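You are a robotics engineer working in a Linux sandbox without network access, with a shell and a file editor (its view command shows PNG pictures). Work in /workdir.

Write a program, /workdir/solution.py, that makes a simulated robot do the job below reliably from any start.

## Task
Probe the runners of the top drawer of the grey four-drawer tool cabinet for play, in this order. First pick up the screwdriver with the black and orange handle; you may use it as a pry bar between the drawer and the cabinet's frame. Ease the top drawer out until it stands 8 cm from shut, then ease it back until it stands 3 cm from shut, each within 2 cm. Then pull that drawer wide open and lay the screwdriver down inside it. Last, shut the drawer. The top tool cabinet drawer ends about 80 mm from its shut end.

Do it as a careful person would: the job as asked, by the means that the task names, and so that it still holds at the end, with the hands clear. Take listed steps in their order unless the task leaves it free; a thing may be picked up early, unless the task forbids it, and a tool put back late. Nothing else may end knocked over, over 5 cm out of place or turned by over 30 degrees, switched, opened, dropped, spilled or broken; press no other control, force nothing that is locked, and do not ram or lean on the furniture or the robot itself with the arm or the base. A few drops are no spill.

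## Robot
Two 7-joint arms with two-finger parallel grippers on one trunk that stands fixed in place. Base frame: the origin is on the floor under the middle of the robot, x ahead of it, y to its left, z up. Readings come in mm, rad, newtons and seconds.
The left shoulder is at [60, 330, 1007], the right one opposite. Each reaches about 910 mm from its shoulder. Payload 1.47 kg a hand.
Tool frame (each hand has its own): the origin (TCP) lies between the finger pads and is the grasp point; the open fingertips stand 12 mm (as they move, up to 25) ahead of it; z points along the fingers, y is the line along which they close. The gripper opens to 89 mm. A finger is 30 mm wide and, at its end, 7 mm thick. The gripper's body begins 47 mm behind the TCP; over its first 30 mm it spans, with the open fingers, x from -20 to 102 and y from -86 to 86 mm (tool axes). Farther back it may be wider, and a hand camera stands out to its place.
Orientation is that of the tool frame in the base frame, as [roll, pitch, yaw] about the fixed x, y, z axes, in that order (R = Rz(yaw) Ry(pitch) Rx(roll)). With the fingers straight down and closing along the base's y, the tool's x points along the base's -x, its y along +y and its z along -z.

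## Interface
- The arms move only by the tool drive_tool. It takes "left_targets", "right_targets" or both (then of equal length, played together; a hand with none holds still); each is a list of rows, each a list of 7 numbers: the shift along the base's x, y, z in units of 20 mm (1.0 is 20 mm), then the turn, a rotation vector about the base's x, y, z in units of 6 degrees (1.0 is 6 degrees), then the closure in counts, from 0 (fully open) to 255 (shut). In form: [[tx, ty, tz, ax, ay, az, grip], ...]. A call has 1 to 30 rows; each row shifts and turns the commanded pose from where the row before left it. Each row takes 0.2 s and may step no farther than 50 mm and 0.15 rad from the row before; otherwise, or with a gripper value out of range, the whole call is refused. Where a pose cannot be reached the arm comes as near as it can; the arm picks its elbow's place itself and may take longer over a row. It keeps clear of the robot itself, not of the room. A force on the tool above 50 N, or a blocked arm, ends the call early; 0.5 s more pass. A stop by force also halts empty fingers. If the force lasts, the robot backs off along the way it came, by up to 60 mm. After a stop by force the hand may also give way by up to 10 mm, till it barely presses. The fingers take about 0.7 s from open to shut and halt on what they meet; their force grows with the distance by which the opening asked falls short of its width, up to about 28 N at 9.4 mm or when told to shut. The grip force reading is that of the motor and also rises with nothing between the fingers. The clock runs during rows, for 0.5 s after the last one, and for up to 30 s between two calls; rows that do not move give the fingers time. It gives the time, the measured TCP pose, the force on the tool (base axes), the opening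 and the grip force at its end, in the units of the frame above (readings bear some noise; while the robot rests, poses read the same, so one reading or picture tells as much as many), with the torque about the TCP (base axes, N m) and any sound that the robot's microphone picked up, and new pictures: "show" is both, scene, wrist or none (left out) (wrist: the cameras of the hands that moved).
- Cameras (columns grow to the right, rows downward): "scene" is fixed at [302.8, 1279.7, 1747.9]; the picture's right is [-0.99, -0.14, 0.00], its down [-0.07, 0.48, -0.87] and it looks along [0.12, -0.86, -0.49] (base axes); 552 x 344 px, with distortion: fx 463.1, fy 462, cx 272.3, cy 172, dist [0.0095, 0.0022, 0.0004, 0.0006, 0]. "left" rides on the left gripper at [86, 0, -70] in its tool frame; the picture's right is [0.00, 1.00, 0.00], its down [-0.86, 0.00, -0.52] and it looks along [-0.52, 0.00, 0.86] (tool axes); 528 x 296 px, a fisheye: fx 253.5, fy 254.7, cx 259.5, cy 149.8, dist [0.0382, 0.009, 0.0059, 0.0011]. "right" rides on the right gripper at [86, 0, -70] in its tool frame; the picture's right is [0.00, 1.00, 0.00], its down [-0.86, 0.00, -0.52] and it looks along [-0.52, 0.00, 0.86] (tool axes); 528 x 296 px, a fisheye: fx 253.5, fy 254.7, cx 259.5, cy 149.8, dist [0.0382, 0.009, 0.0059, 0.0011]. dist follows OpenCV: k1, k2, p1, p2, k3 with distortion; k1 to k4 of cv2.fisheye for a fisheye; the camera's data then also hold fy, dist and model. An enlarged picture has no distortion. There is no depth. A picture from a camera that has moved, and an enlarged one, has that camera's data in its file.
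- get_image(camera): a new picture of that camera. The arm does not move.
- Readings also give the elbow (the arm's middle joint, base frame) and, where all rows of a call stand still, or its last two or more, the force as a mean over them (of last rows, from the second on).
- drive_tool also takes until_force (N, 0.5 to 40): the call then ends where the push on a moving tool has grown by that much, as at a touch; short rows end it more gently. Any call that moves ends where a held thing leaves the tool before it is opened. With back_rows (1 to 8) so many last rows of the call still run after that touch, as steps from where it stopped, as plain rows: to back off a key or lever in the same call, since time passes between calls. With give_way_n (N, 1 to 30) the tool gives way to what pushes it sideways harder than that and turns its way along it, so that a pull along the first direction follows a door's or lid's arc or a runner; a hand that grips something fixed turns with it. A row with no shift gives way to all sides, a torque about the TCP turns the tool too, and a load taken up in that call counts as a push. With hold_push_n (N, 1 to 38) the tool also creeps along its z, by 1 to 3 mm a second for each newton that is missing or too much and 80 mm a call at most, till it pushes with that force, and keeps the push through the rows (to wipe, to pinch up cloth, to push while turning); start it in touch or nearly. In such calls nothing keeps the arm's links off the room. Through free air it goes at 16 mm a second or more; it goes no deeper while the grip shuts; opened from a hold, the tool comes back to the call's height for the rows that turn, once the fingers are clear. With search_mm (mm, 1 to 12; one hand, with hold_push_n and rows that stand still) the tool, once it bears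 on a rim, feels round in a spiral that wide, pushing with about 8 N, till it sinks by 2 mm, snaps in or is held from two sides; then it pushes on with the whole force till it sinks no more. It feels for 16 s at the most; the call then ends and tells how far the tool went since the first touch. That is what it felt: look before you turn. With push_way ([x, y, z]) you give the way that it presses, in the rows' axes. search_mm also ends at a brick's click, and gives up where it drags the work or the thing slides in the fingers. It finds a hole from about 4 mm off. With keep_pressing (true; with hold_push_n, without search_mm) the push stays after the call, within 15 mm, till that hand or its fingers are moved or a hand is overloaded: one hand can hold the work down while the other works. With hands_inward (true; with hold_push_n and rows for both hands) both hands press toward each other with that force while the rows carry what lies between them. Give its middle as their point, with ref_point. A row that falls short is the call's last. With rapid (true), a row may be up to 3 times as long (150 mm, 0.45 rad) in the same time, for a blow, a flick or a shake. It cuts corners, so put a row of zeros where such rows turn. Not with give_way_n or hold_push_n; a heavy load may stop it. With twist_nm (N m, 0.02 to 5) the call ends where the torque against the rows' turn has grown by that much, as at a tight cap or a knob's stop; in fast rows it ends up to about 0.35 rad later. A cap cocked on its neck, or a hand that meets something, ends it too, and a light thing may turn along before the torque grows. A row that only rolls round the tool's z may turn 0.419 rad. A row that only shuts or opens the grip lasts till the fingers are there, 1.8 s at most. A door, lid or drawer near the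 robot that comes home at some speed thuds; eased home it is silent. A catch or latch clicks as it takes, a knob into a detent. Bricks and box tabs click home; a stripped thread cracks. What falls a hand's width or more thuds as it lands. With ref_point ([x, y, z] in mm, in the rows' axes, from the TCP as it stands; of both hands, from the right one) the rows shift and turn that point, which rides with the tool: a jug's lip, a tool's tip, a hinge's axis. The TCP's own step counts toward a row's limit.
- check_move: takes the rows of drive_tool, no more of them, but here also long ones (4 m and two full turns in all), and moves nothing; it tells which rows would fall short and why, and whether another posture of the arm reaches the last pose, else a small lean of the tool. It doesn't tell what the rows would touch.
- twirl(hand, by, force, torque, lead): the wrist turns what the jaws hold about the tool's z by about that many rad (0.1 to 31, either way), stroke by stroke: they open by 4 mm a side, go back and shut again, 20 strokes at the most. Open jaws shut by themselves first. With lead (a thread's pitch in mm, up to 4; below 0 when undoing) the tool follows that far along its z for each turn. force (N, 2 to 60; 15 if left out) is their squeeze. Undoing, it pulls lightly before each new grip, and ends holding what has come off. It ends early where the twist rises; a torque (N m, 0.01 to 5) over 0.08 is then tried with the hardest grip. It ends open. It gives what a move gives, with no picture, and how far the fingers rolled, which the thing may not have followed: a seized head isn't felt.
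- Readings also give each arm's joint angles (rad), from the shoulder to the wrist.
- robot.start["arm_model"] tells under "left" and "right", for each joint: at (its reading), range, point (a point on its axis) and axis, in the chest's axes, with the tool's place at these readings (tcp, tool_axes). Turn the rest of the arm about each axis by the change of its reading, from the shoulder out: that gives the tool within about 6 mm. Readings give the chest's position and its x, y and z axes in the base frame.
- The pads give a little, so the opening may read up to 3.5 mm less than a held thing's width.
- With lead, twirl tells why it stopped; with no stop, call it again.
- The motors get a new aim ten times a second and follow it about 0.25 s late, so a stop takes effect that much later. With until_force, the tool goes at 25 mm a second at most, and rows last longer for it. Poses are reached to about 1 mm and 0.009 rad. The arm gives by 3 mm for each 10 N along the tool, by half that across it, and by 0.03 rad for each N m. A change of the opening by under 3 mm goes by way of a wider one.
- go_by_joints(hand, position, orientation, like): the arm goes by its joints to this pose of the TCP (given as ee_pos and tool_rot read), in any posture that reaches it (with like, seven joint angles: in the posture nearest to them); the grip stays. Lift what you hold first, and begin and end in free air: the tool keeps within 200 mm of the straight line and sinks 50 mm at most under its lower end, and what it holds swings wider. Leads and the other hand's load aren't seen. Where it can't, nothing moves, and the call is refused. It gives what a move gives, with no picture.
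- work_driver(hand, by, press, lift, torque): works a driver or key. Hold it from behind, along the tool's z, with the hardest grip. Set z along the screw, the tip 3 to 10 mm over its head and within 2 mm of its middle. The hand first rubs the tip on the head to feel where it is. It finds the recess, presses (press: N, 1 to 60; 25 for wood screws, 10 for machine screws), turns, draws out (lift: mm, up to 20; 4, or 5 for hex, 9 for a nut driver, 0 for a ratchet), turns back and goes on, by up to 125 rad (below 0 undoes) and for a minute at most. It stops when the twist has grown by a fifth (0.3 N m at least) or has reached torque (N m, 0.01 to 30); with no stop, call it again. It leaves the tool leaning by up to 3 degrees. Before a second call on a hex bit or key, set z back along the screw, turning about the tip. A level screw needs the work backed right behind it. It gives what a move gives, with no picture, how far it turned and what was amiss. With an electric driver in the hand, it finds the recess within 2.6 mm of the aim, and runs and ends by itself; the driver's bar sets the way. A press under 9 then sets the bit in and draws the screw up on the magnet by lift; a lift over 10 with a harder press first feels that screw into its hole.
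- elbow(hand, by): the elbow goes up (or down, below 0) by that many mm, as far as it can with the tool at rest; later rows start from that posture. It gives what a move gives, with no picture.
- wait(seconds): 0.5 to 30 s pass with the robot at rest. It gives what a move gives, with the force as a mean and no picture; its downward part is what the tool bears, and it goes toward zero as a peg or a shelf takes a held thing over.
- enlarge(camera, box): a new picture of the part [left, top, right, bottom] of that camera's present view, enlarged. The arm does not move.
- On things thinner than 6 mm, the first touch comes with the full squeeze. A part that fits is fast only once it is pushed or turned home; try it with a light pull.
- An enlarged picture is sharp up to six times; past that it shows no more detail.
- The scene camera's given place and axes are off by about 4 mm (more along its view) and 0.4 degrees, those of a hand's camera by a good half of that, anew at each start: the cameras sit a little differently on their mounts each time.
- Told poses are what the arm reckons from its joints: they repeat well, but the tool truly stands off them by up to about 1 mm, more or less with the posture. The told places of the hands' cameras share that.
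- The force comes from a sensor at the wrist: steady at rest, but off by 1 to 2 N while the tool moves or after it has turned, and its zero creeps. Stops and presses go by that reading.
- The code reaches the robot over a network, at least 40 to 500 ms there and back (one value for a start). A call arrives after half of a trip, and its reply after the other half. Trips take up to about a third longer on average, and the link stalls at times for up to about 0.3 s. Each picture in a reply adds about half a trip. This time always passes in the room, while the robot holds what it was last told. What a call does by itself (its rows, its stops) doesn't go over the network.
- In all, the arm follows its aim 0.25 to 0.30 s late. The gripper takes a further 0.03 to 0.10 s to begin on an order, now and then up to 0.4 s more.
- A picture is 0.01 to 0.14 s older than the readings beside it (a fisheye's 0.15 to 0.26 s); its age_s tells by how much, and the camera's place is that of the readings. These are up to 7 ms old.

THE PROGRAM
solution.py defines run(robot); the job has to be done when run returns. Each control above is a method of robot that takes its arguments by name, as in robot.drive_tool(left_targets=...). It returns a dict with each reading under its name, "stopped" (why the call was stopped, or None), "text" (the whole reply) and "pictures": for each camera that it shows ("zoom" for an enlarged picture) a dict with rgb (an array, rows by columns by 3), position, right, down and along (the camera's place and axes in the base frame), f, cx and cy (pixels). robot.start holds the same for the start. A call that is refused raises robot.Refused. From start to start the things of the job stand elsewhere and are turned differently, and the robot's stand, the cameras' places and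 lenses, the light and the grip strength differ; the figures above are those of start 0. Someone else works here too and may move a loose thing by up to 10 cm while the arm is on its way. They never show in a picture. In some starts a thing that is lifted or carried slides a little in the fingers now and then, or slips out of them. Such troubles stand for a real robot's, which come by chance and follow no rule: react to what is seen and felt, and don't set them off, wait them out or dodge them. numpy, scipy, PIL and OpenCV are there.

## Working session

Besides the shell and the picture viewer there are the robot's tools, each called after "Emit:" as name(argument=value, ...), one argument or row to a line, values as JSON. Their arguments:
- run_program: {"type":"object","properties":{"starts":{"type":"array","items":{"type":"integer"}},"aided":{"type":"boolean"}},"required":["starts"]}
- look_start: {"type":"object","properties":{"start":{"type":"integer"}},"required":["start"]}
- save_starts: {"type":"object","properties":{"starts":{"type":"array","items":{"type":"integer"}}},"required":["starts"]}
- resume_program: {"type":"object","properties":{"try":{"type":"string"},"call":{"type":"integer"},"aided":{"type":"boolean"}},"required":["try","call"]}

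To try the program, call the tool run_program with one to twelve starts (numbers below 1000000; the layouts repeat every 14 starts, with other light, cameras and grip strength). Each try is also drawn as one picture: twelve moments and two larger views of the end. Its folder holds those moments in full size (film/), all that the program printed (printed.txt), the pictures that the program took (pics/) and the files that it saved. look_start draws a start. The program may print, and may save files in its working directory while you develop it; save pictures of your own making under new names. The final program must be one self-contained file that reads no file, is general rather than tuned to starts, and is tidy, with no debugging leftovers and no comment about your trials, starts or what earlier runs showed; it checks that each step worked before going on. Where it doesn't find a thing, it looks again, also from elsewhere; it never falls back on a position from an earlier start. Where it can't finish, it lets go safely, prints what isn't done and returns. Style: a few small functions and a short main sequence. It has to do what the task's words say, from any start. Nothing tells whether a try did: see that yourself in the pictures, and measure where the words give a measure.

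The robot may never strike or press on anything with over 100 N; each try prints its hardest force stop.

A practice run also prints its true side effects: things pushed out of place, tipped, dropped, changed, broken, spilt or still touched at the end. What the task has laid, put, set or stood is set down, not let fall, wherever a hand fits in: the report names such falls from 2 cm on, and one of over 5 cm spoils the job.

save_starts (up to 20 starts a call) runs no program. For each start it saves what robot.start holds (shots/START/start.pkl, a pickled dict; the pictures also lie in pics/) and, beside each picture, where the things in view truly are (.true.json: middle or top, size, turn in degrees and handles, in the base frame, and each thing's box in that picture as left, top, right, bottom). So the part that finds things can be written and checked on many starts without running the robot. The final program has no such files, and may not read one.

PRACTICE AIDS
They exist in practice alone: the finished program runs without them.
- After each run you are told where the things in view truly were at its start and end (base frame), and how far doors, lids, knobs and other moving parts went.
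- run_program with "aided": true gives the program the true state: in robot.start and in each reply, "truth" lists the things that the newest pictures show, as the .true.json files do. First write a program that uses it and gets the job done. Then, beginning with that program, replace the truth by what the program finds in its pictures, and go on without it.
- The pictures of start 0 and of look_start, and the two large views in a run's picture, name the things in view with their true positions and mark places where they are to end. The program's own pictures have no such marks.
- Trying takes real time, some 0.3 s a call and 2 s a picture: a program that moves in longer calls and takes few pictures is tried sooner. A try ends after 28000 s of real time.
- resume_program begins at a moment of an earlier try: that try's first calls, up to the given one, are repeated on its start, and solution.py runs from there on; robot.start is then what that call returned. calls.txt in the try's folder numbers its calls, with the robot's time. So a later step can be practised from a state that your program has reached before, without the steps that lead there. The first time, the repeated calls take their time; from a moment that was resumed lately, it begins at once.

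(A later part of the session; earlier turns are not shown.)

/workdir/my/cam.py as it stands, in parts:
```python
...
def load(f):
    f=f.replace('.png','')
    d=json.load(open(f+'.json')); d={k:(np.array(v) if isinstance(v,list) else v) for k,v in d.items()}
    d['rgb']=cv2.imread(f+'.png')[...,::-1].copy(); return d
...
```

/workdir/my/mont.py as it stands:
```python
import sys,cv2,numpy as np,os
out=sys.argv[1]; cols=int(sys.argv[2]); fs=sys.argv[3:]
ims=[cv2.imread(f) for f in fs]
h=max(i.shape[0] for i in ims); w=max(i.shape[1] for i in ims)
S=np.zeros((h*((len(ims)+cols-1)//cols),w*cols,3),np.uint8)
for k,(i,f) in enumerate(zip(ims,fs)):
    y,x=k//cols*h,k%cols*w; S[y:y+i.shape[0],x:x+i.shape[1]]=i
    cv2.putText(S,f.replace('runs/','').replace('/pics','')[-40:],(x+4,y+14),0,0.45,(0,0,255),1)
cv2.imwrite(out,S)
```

View /workdir/my/m.png

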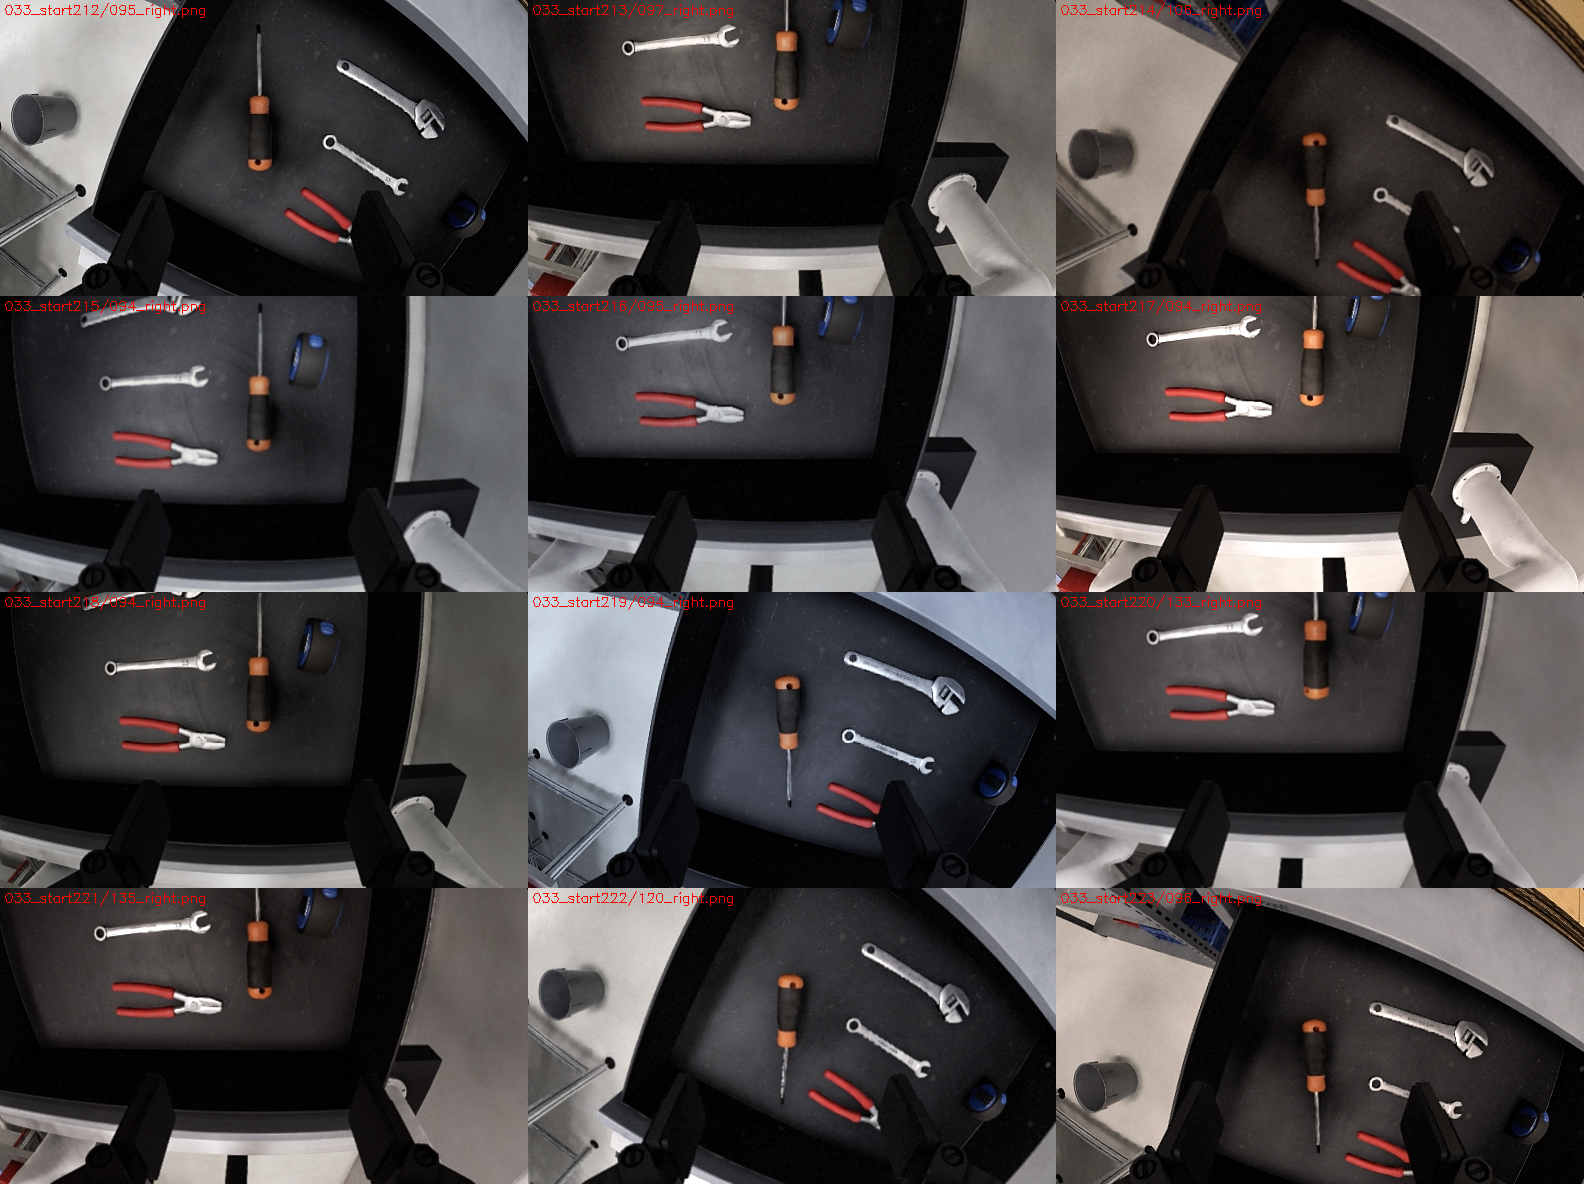

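Emit:
run_program(
  starts=[224,225,226,227,228,229,230,231,232,233,234,235],
)

```text
start 224: the program ran to its end; ended at 206 s after 87 calls; force stops 0; side effects: none; picture: runs/034_start224/film.png
truly, at the start (base frame, mm): cross screwdriver middle [773.0, -82.0, 985.0], turned -164.0 degrees; top tool cabinet drawer middle [628.0, 200.0, 840.0], slid to 0.0 (shut 0.0, open 375.0)
truly, at the end (base frame, mm): top tool cabinet drawer middle [628.0, 200.0, 840.0], slid to -0.0 (shut 0.0, open 375.0)
truly, parts that move: top tool cabinet drawer slides from 0 (shut) to 375 (open) mm: 0 at the start, 0 to 352.3 on the way, -0 at the end; second tool cabinet drawer slides from 0 (shut) to 375 (open) mm: 0 at the start, 0 to 0 on the way, 0 at the end
The drawer stands 78 mm from shut (seen: 77 mm).
The drawer stands 31 mm from shut (seen: 30 mm).
The drawer stands 352 mm from shut (seen: 354 mm).
The screwdriver lies in the drawer.
The drawer stands 0 mm from shut (seen: 0 mm).

start 225: the program ran to its end; ended at 169 s after 87 calls; force stops 0; side effects: none; picture: runs/034_start225/film.png
truly, at the start (base frame, mm): cross screwdriver middle [753.0, -155.0, 985.0], turned -34.0 degrees; top tool cabinet drawer middle [628.0, 100.0, 840.0], slid to 0.0 (shut 0.0, open 375.0)
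truly, at the end (base frame, mm): top tool cabinet drawer middle [628.0, 100.0, 840.0], slid to 0.0 (shut 0.0, open 375.0)
truly, parts that move: top tool cabinet drawer slides from 0 (shut) to 375 (open) mm: 0 at the start, 0 to 351.4 on the way, 0 at the end; second tool cabinet drawer slides from 0 (shut) to 375 (open) mm: 0 at the start, 0 to 0 on the way, 0 at the end
The drawer stands 79 mm from shut (seen: 78 mm).
The drawer stands 32 mm from shut (seen: 31 mm).
The drawer stands 352 mm from shut (seen: 352 mm).
The screwdriver lies in the drawer.
The drawer stands 0 mm from shut (seen: 0 mm).

start 226: the program ran to its end; ended at 189 s after 88 calls; force stops 0; side effects: none; picture: runs/034_start226/film.png
truly, at the start (base frame, mm): cross screwdriver middle [788.0, -91.0, 985.0], turned -4.0 degrees; top tool cabinet drawer middle [628.0, 150.0, 840.0], slid to 0.0 (shut 0.0, open 375.0)
truly, at the end (base frame, mm): top tool cabinet drawer middle [628.0, 150.0, 840.0], slid to -0.0 (shut 0.0, open 375.0)
truly, parts that move: top tool cabinet drawer slides from 0 (shut) to 375 (open) mm: 0 at the start, 0 to 351.1 on the way, -0 at the end; second tool cabinet drawer slides from 0 (shut) to 375 (open) mm: 0 at the start, 0 to 0 on the way, 0 at the end
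The drawer stands 80 mm from shut (seen: 78 mm).
The drawer stands 30 mm from shut (seen: 29 mm).
The drawer stands 351 mm from shut (seen: 353 mm).
The screwdriver lies in the drawer.
The drawer stands 0 mm from shut (seen: 0 mm).

start 227: the program ran to its end; ended at 172 s after 87 calls; force stops 0; side effects: none; picture: runs/034_start227/film.png
truly, at the start (base frame, mm): cross screwdriver middle [558.0, 54.0, 985.0], turned 81.0 degrees; top tool cabinet drawer middle [628.0, 200.0, 840.0], slid to 0.0 (shut 0.0, open 375.0)
truly, at the end (base frame, mm): top tool cabinet drawer middle [628.0, 200.0, 840.0], slid to -0.0 (shut 0.0, open 375.0)
truly, parts that move: top tool cabinet drawer slides from 0 (shut) to 375 (open) mm: 0 at the start, 0 to 353.1 on the way, -0 at the end; second tool cabinet drawer slides from 0 (shut) to 375 (open) mm: 0 at the start, 0 to 0 on the way, 0 at the end
The drawer stands 79 mm from shut (seen: 78 mm).
The drawer stands 31 mm from shut (seen: 31 mm).
The drawer stands 351 mm from shut (seen: 355 mm).
The screwdriver lies in the drawer.
The drawer stands 0 mm from shut (seen: 0 mm).

start 228: the program ran to its end; ended at 199 s after 87 calls; force stops 0; side effects: none; picture: runs/034_start228/film.png
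truly, at the start (base frame, mm): cross screwdriver middle [628.0, -90.0, 985.0], turned 160.0 degrees; top tool cabinet drawer middle [678.0, 150.0, 840.0], slid to 0.0 (shut 0.0, open 375.0)
truly, at the end (base frame, mm): top tool cabinet drawer middle [678.0, 150.0, 840.0], slid to 0.0 (shut 0.0, open 375.0)
truly, parts that move: top tool cabinet drawer slides from 0 (shut) to 375 (open) mm: 0 at the start, 0 to 359.9 on the way, 0 at the end; second tool cabinet drawer slides from 0 (shut) to 375 (open) mm: 0 at the start, 0 to 0 on the way, 0 at the end
The drawer stands 79 mm from shut (seen: 78 mm).
The drawer stands 33 mm from shut (seen: 30 mm).
The drawer stands 360 mm from shut (seen: 361 mm).
The screwdriver lies in the drawer.
The drawer stands 0 mm from shut (seen: 0 mm).

start 229: the program ran to its end; ended at 202 s after 97 calls; force stops 0; side effects: none; picture: runs/034_start229/film.png
truly, at the start (base frame, mm): cross screwdriver middle [753.0, -88.0, 985.0], turned -13.0 degrees; top tool cabinet drawer middle [628.0, 200.0, 840.0], slid to 0.0 (shut 0.0, open 375.0)
truly, at the end (base frame, mm): top tool cabinet drawer middle [628.0, 200.0, 840.0], slid to -0.0 (shut 0.0, open 375.0)
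truly, parts that move: top tool cabinet drawer slides from 0 (shut) to 375 (open) mm: 0 at the start, 0 to 352.9 on the way, -0 at the end; second tool cabinet drawer slides from 0 (shut) to 375 (open) mm: 0 at the start, 0 to 0 on the way, 0 at the end
The drawer stands 80 mm from shut (seen: 78 mm).
The drawer stands 32 mm from shut (seen: 31 mm).
The drawer stands 353 mm from shut (seen: 355 mm).
The screwdriver lies in the drawer.
The drawer stands 0 mm from shut (seen: 0 mm).

start 230: the program ran to its end; ended at 241 s after 132 calls; force stops 0; side effects: none; picture: runs/034_start230/film.png
truly, at the start (base frame, mm): cross screwdriver middle [603.0, -171.0, 985.0], turned 71.0 degrees; top tool cabinet drawer middle [628.0, 100.0, 840.0], slid to 0.0 (shut 0.0, open 375.0)
truly, at the end (base frame, mm): top tool cabinet drawer middle [628.0, 100.0, 840.0], slid to 0.0 (shut 0.0, open 375.0)
truly, parts that move: top tool cabinet drawer slides from 0 (shut) to 375 (open) mm: 0 at the start, 0 to 349.3 on the way, 0 at the end; second tool cabinet drawer slides from 0 (shut) to 375 (open) mm: 0 at the start, 0 to 0 on the way, 0 at the end
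The drawer stands 79 mm from shut (seen: 78 mm).
The drawer stands 32 mm from shut (seen: 31 mm).
The drawer stands 349 mm from shut (seen: 350 mm).
The screwdriver slipped out of the fingers.
The screwdriver slipped out of the fingers.
The screwdriver lies in the drawer.
The drawer stands 0 mm from shut (seen: 0 mm).

start 231: the program ran to its end; ended at 181 s after 88 calls; force stops 0; side effects: none; picture: runs/034_start231/film.png
truly, at the start (base frame, mm): cross screwdriver middle [586.0, -75.0, 985.0], turned 77.0 degrees; top tool cabinet drawer middle [628.0, 200.0, 840.0], slid to 0.0 (shut 0.0, open 375.0)
truly, at the end (base frame, mm): top tool cabinet drawer middle [628.0, 200.0, 840.0], slid to 0.0 (shut 0.0, open 375.0)
truly, parts that move: top tool cabinet drawer slides from 0 (shut) to 375 (open) mm: 0 at the start, 0 to 351.2 on the way, 0 at the end; second tool cabinet drawer slides from 0 (shut) to 375 (open) mm: 0 at the start, 0 to 0 on the way, 0 at the end
The drawer stands 78 mm from shut (seen: 78 mm).
The drawer stands 31 mm from shut (seen: 28 mm).
The drawer stands 351 mm from shut (seen: 351 mm).
The screwdriver lies in the drawer.
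The drawer stands 0 mm from shut (seen: 0 mm).

start 232: the program ran to its end; ended at 173 s after 88 calls; force stops 0; side effects: none; picture: runs/034_start232/film.png
truly, at the start (base frame, mm): cross screwdriver middle [745.0, -170.0, 985.0], turned 6.0 degrees; top tool cabinet drawer middle [628.0, 150.0, 840.0], slid to 0.0 (shut 0.0, open 375.0); flat carton blank middle [730.0, 158.0, 997.0], turned -91.0 degrees; flat carton blank middle [733.0, 156.0, 991.0], turned -88.0 degrees; flat carton blank middle [730.0, 154.0, 985.0], turned -90.0 degrees
truly, at the end (base frame, mm): top tool cabinet drawer middle [628.0, 150.0, 840.0], slid to -0.0 (shut 0.0, open 375.0)
truly, parts that move: top tool cabinet drawer slides from 0 (shut) to 375 (open) mm: 0 at the start, 0 to 352 on the way, -0 at the end; second tool cabinet drawer slides from 0 (shut) to 375 (open) mm: 0 at the start, 0 to 0 on the way, 0 at the end
The drawer stands 79 mm from shut (seen: 79 mm).
The drawer stands 31 mm from shut (seen: 33 mm).
The drawer stands 351 mm from shut (seen: 356 mm).
The screwdriver lies in the drawer.
The drawer stands 0 mm from shut (seen: 0 mm).

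start 233: the program ran to its end; ended at 181 s after 88 calls; force stops 0; side effects: none; picture: runs/034_start233/film.png
truly, at the start (base frame, mm): cross screwdriver middle [688.0, -205.0, 985.0], turned 172.0 degrees; top tool cabinet drawer middle [628.0, 100.0, 840.0], slid to 0.0 (shut 0.0, open 375.0)
truly, at the end (base frame, mm): top tool cabinet drawer middle [628.0, 100.0, 840.0], slid to 0.0 (shut 0.0, open 375.0)
truly, parts that move: top tool cabinet drawer slides from 0 (shut) to 375 (open) mm: 0 at the start, 0 to 353.4 on the way, 0 at the end; second tool cabinet drawer slides from 0 (shut) to 375 (open) mm: 0 at the start, 0 to 0 on the way, 0 at the end
The drawer stands 78 mm from shut (seen: 75 mm).
The drawer stands 31 mm from shut (seen: 28 mm).
The drawer stands 352 mm from shut (seen: 352 mm).
The screwdriver lies in the drawer.
The drawer stands 0 mm from shut (seen: 0 mm).

start 234: the program ran to its end; ended at 180 s after 88 calls; force stops 0; side effects: none; picture: runs/034_start234/film.png
truly, at the start (base frame, mm): cross screwdriver middle [793.0, -223.0, 985.0], turned 4.0 degrees; top tool cabinet drawer middle [628.0, 100.0, 840.0], slid to 0.0 (shut 0.0, open 375.0); flat carton blank middle [730.0, 108.0, 997.0], turned -91.0 degrees; flat carton blank middle [733.0, 106.0, 991.0], turned -88.0 degrees; flat carton blank middle [730.0, 104.0, 985.0], turned -90.0 degrees; flat carton blank middle [733.0, 102.0, 979.0], turned -92.0 degrees; flat carton blank middle [730.0, 100.0, 973.0], turned -89.0 degrees
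truly, at the end (base frame, mm): top tool cabinet drawer middle [628.0, 100.0, 840.0], slid to -0.0 (shut 0.0, open 375.0)
truly, parts that move: top tool cabinet drawer slides from 0 (shut) to 375 (open) mm: 0 at the start, 0 to 352.1 on the way, -0 at the end; second tool cabinet drawer slides from 0 (shut) to 375 (open) mm: 0 at the start, 0 to 0 on the way, 0 at the end
The drawer stands 78 mm from shut (seen: 80 mm).
The drawer stands 31 mm from shut (seen: 33 mm).
The drawer stands 352 mm from shut (seen: 358 mm).
The screwdriver lies in the drawer.
The drawer stands 0 mm from shut (seen: 0 mm).

start 235: the program ran to its end; ended at 196 s after 88 calls; force stops 0; side effects: none; picture: runs/034_start235/film.png
truly, at the start (base frame, mm): cross screwdriver middle [654.0, -172.0, 985.0], turned -15.0 degrees; top tool cabinet drawer middle [678.0, 100.0, 840.0], slid to 0.0 (shut 0.0, open 375.0)
truly, at the end (base frame, mm): top tool cabinet drawer middle [678.0, 100.0, 840.0], slid to -0.0 (shut 0.0, open 375.0)
truly, parts that move: top tool cabinet drawer slides from 0 (shut) to 375 (open) mm: 0 at the start, 0 to 358.5 on the way, -0 at the end; second tool cabinet drawer slides from 0 (shut) to 375 (open) mm: 0 at the start, 0 to 0 on the way, 0 at the end
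The drawer stands 79 mm from shut (seen: 76 mm).
The drawer stands 32 mm from shut (seen: 29 mm).
The drawer stands 359 mm from shut (seen: 358 mm).
The screwdriver lies in the drawer.
The drawer stands 0 mm from shut (seen: 0 mm).
```

```bash
cd /workdir && for s in 220 222; do echo == $s; awk '{printf "%s:%s(%.1f) ", $1, substr($4,1,3), $2-p; p=$2} END {print ""}' runs/033_start$s/calls.txt | tr ' ' '\n' | sed -n '62,90p' | tr '\n' ' '; echo; done
```

```text
== 220
62:dri(2.2) 63:dri(4.4) 64:get(0.3) 65:dri(4.5) 66:dri(2.1) 67:dri(1.9) 68:dri(1.4) 69:dri(1.0) 70:dri(6.2) 71:dri(2.2) 72:dri(1.2) 73:dri(2.2) 74:dri(2.4) 75:dri(4.4) 76:get(0.2) 77:get(0.4) 78:dri(4.4) 79:dri(4.0) 80:dri(2.4) 81:dri(2.0) 82:dri(1.6) 83:get(0.3) 84:dri(2.7) 85:dri(2.4) 86:get(0.3) 87:dri(2.4) 88:dri(1.0) 89:dri(2.7) 90:get(0.3) 
== 222
62:dri(2.0) 63:dri(4.6) 64:get(0.3) 65:get(0.4) 66:dri(4.4) 67:dri(5.4) 68:dri(3.1) 69:dri(2.2) 70:dri(2.9) 71:dri(1.7) 72:get(0.3) 73:dri(2.5) 74:dri(2.4) 75:get(0.3) 76:dri(2.6) 77:dri(2.7) 78:get(0.3) 79:dri(3.3) 80:dri(2.4) 81:dri(1.1) 82:dri(1.0) 83:dri(1.8) 84:dri(1.0) 85:get(0.3) 86:dri(1.9) 87:dri(2.1) 88:dri(2.7) 89:dri(1.6) 90:dri(3.1) 
```

```bash
cd /workdir && python3 my/mont.py my/m.png 3 $(for s in $(seq 224 235); do ls runs/034_start$s/pics/*right.png | tail -1; done); for f in $(ls runs/034_start230/pics/*right.json); do python3 -c "
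import json,sys; d=json.load(open('$f')); print('$f'[-14:], [round(v) for v in d['position']])"; done; cmp solution.py my/main.py && cmp solution.py runs/034_start235/solution.py && echo same; diff <(head -587 runs/032_start203/solution.py) solution.py && echo "run 032 = same code + logging"
```

```text
000_right.json [294, -91, 1283]
013_right.json [534, -351, 1291]
016_right.json [684, -122, 1324]
018_right.json [610, -149, 1154]
023_right.json [609, -151, 1108]
032_right.json [609, -151, 1068]
091_right.json [409, -60, 1126]
095_right.json [407, -63, 965]
099_right.json [403, -63, 921]
107_right.json [403, -63, 881]
118_right.json [408, -61, 1125]
122_right.json [395, -59, 966]
125_right.json [392, -59, 921]
133_right.json [391, -58, 881]
145_right.json [410, -60, 1126]
same
run 032 = same code + logging
```

View /workdir/my/m.png

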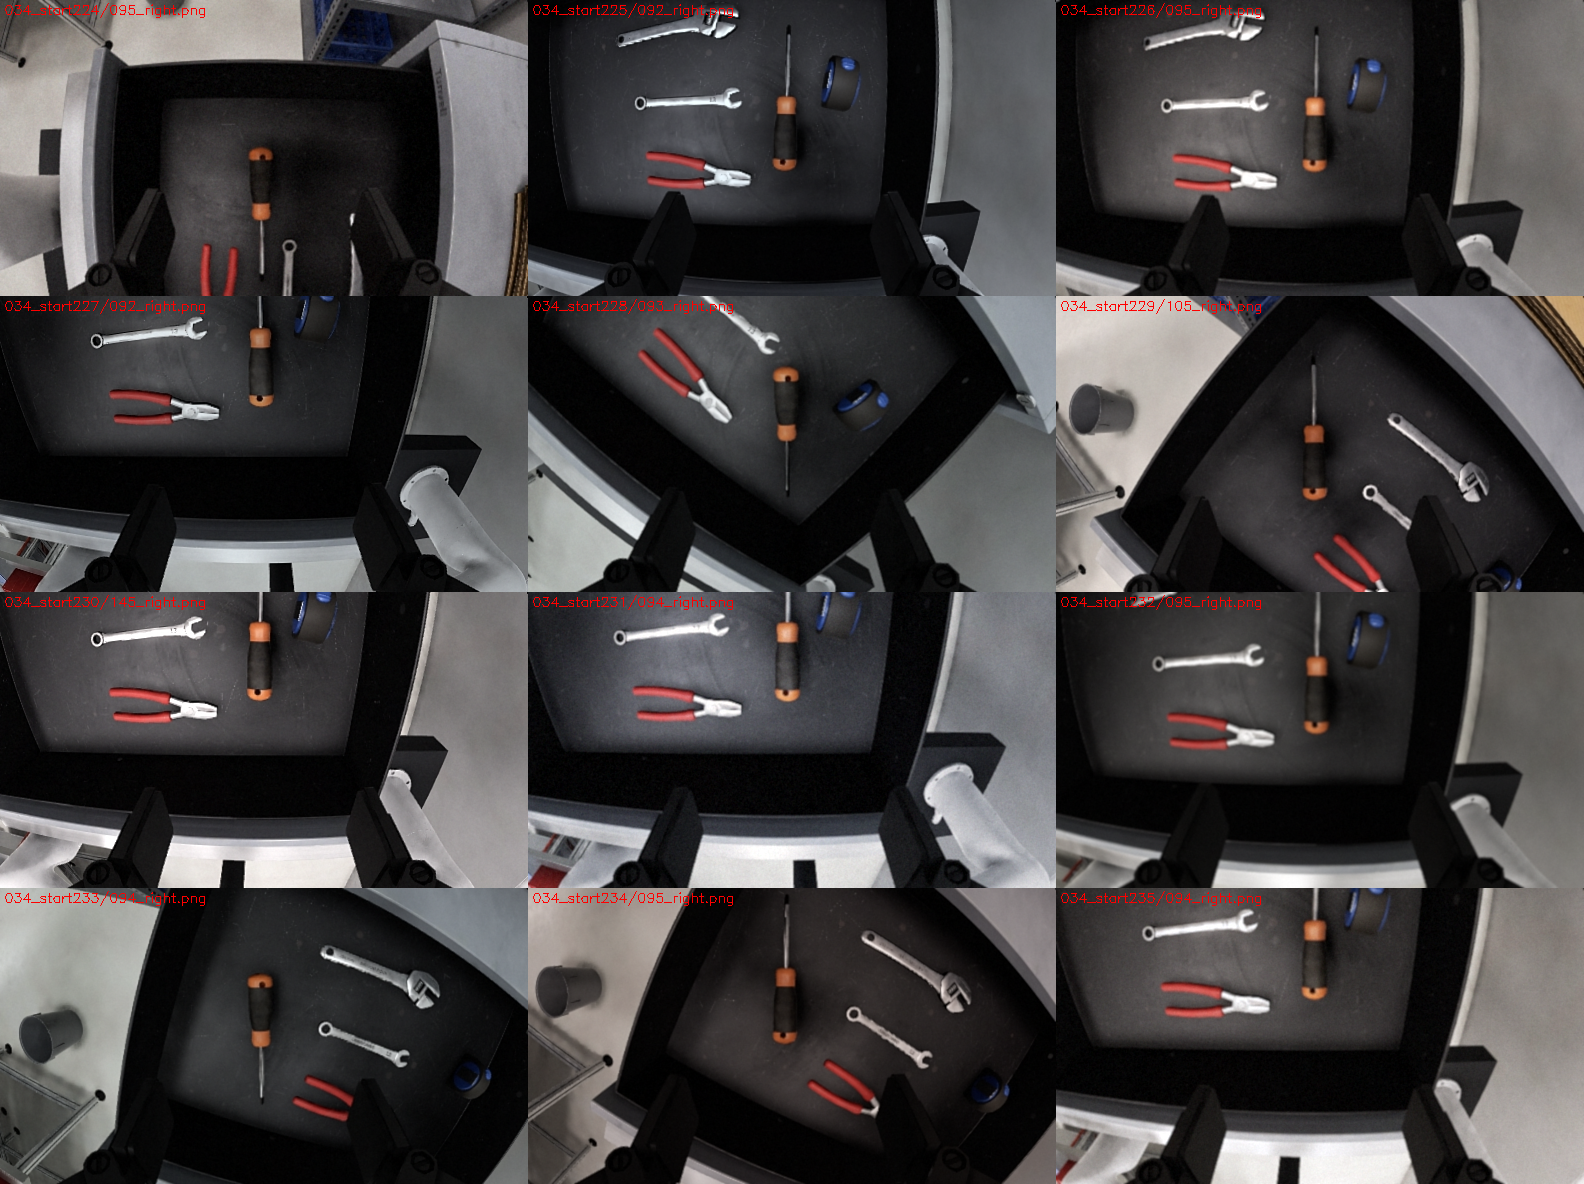

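View /workdir/runs/034_start230/film.png

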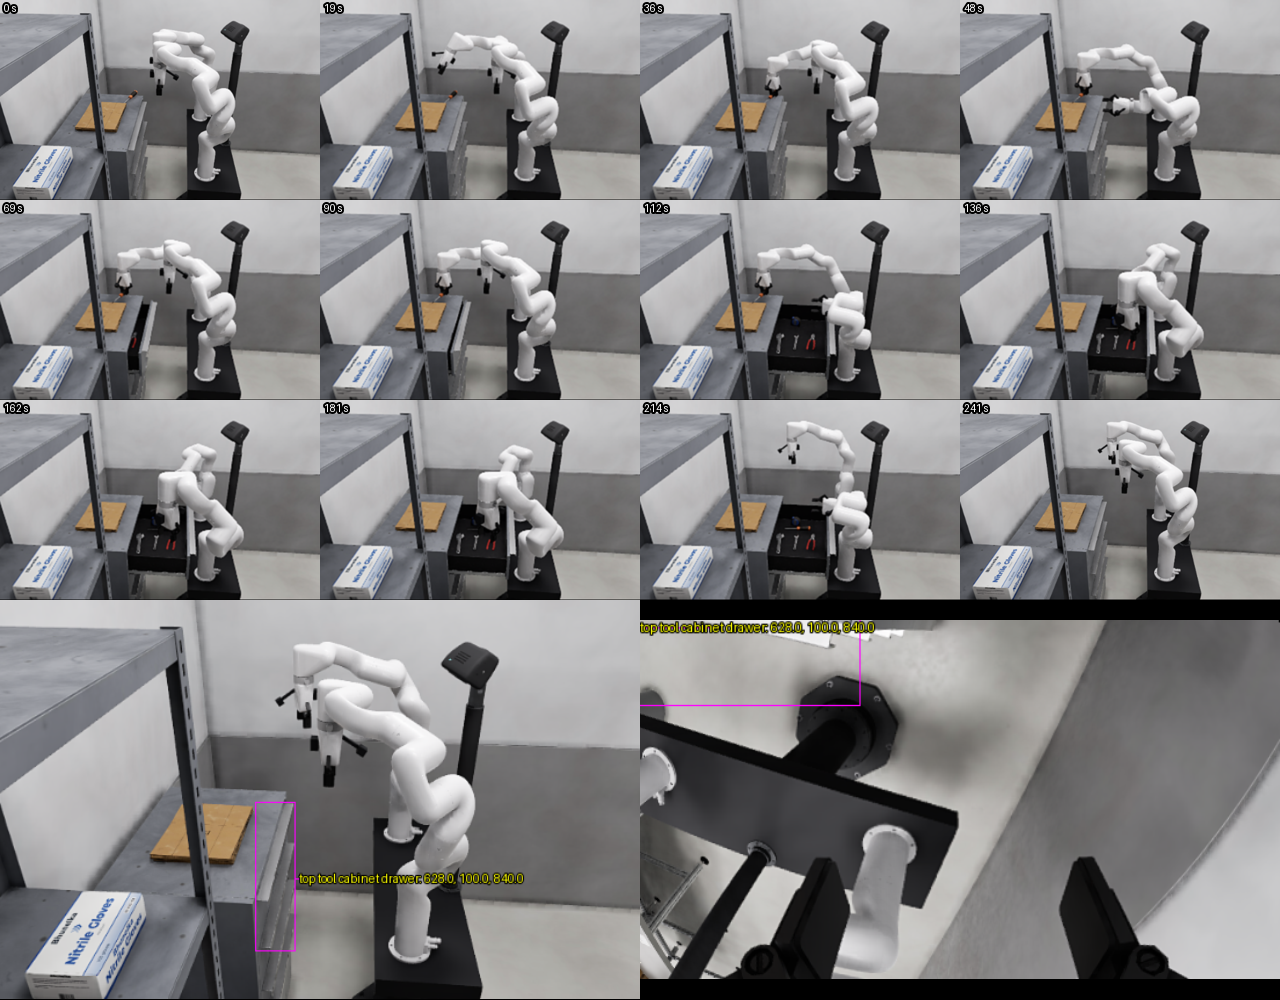

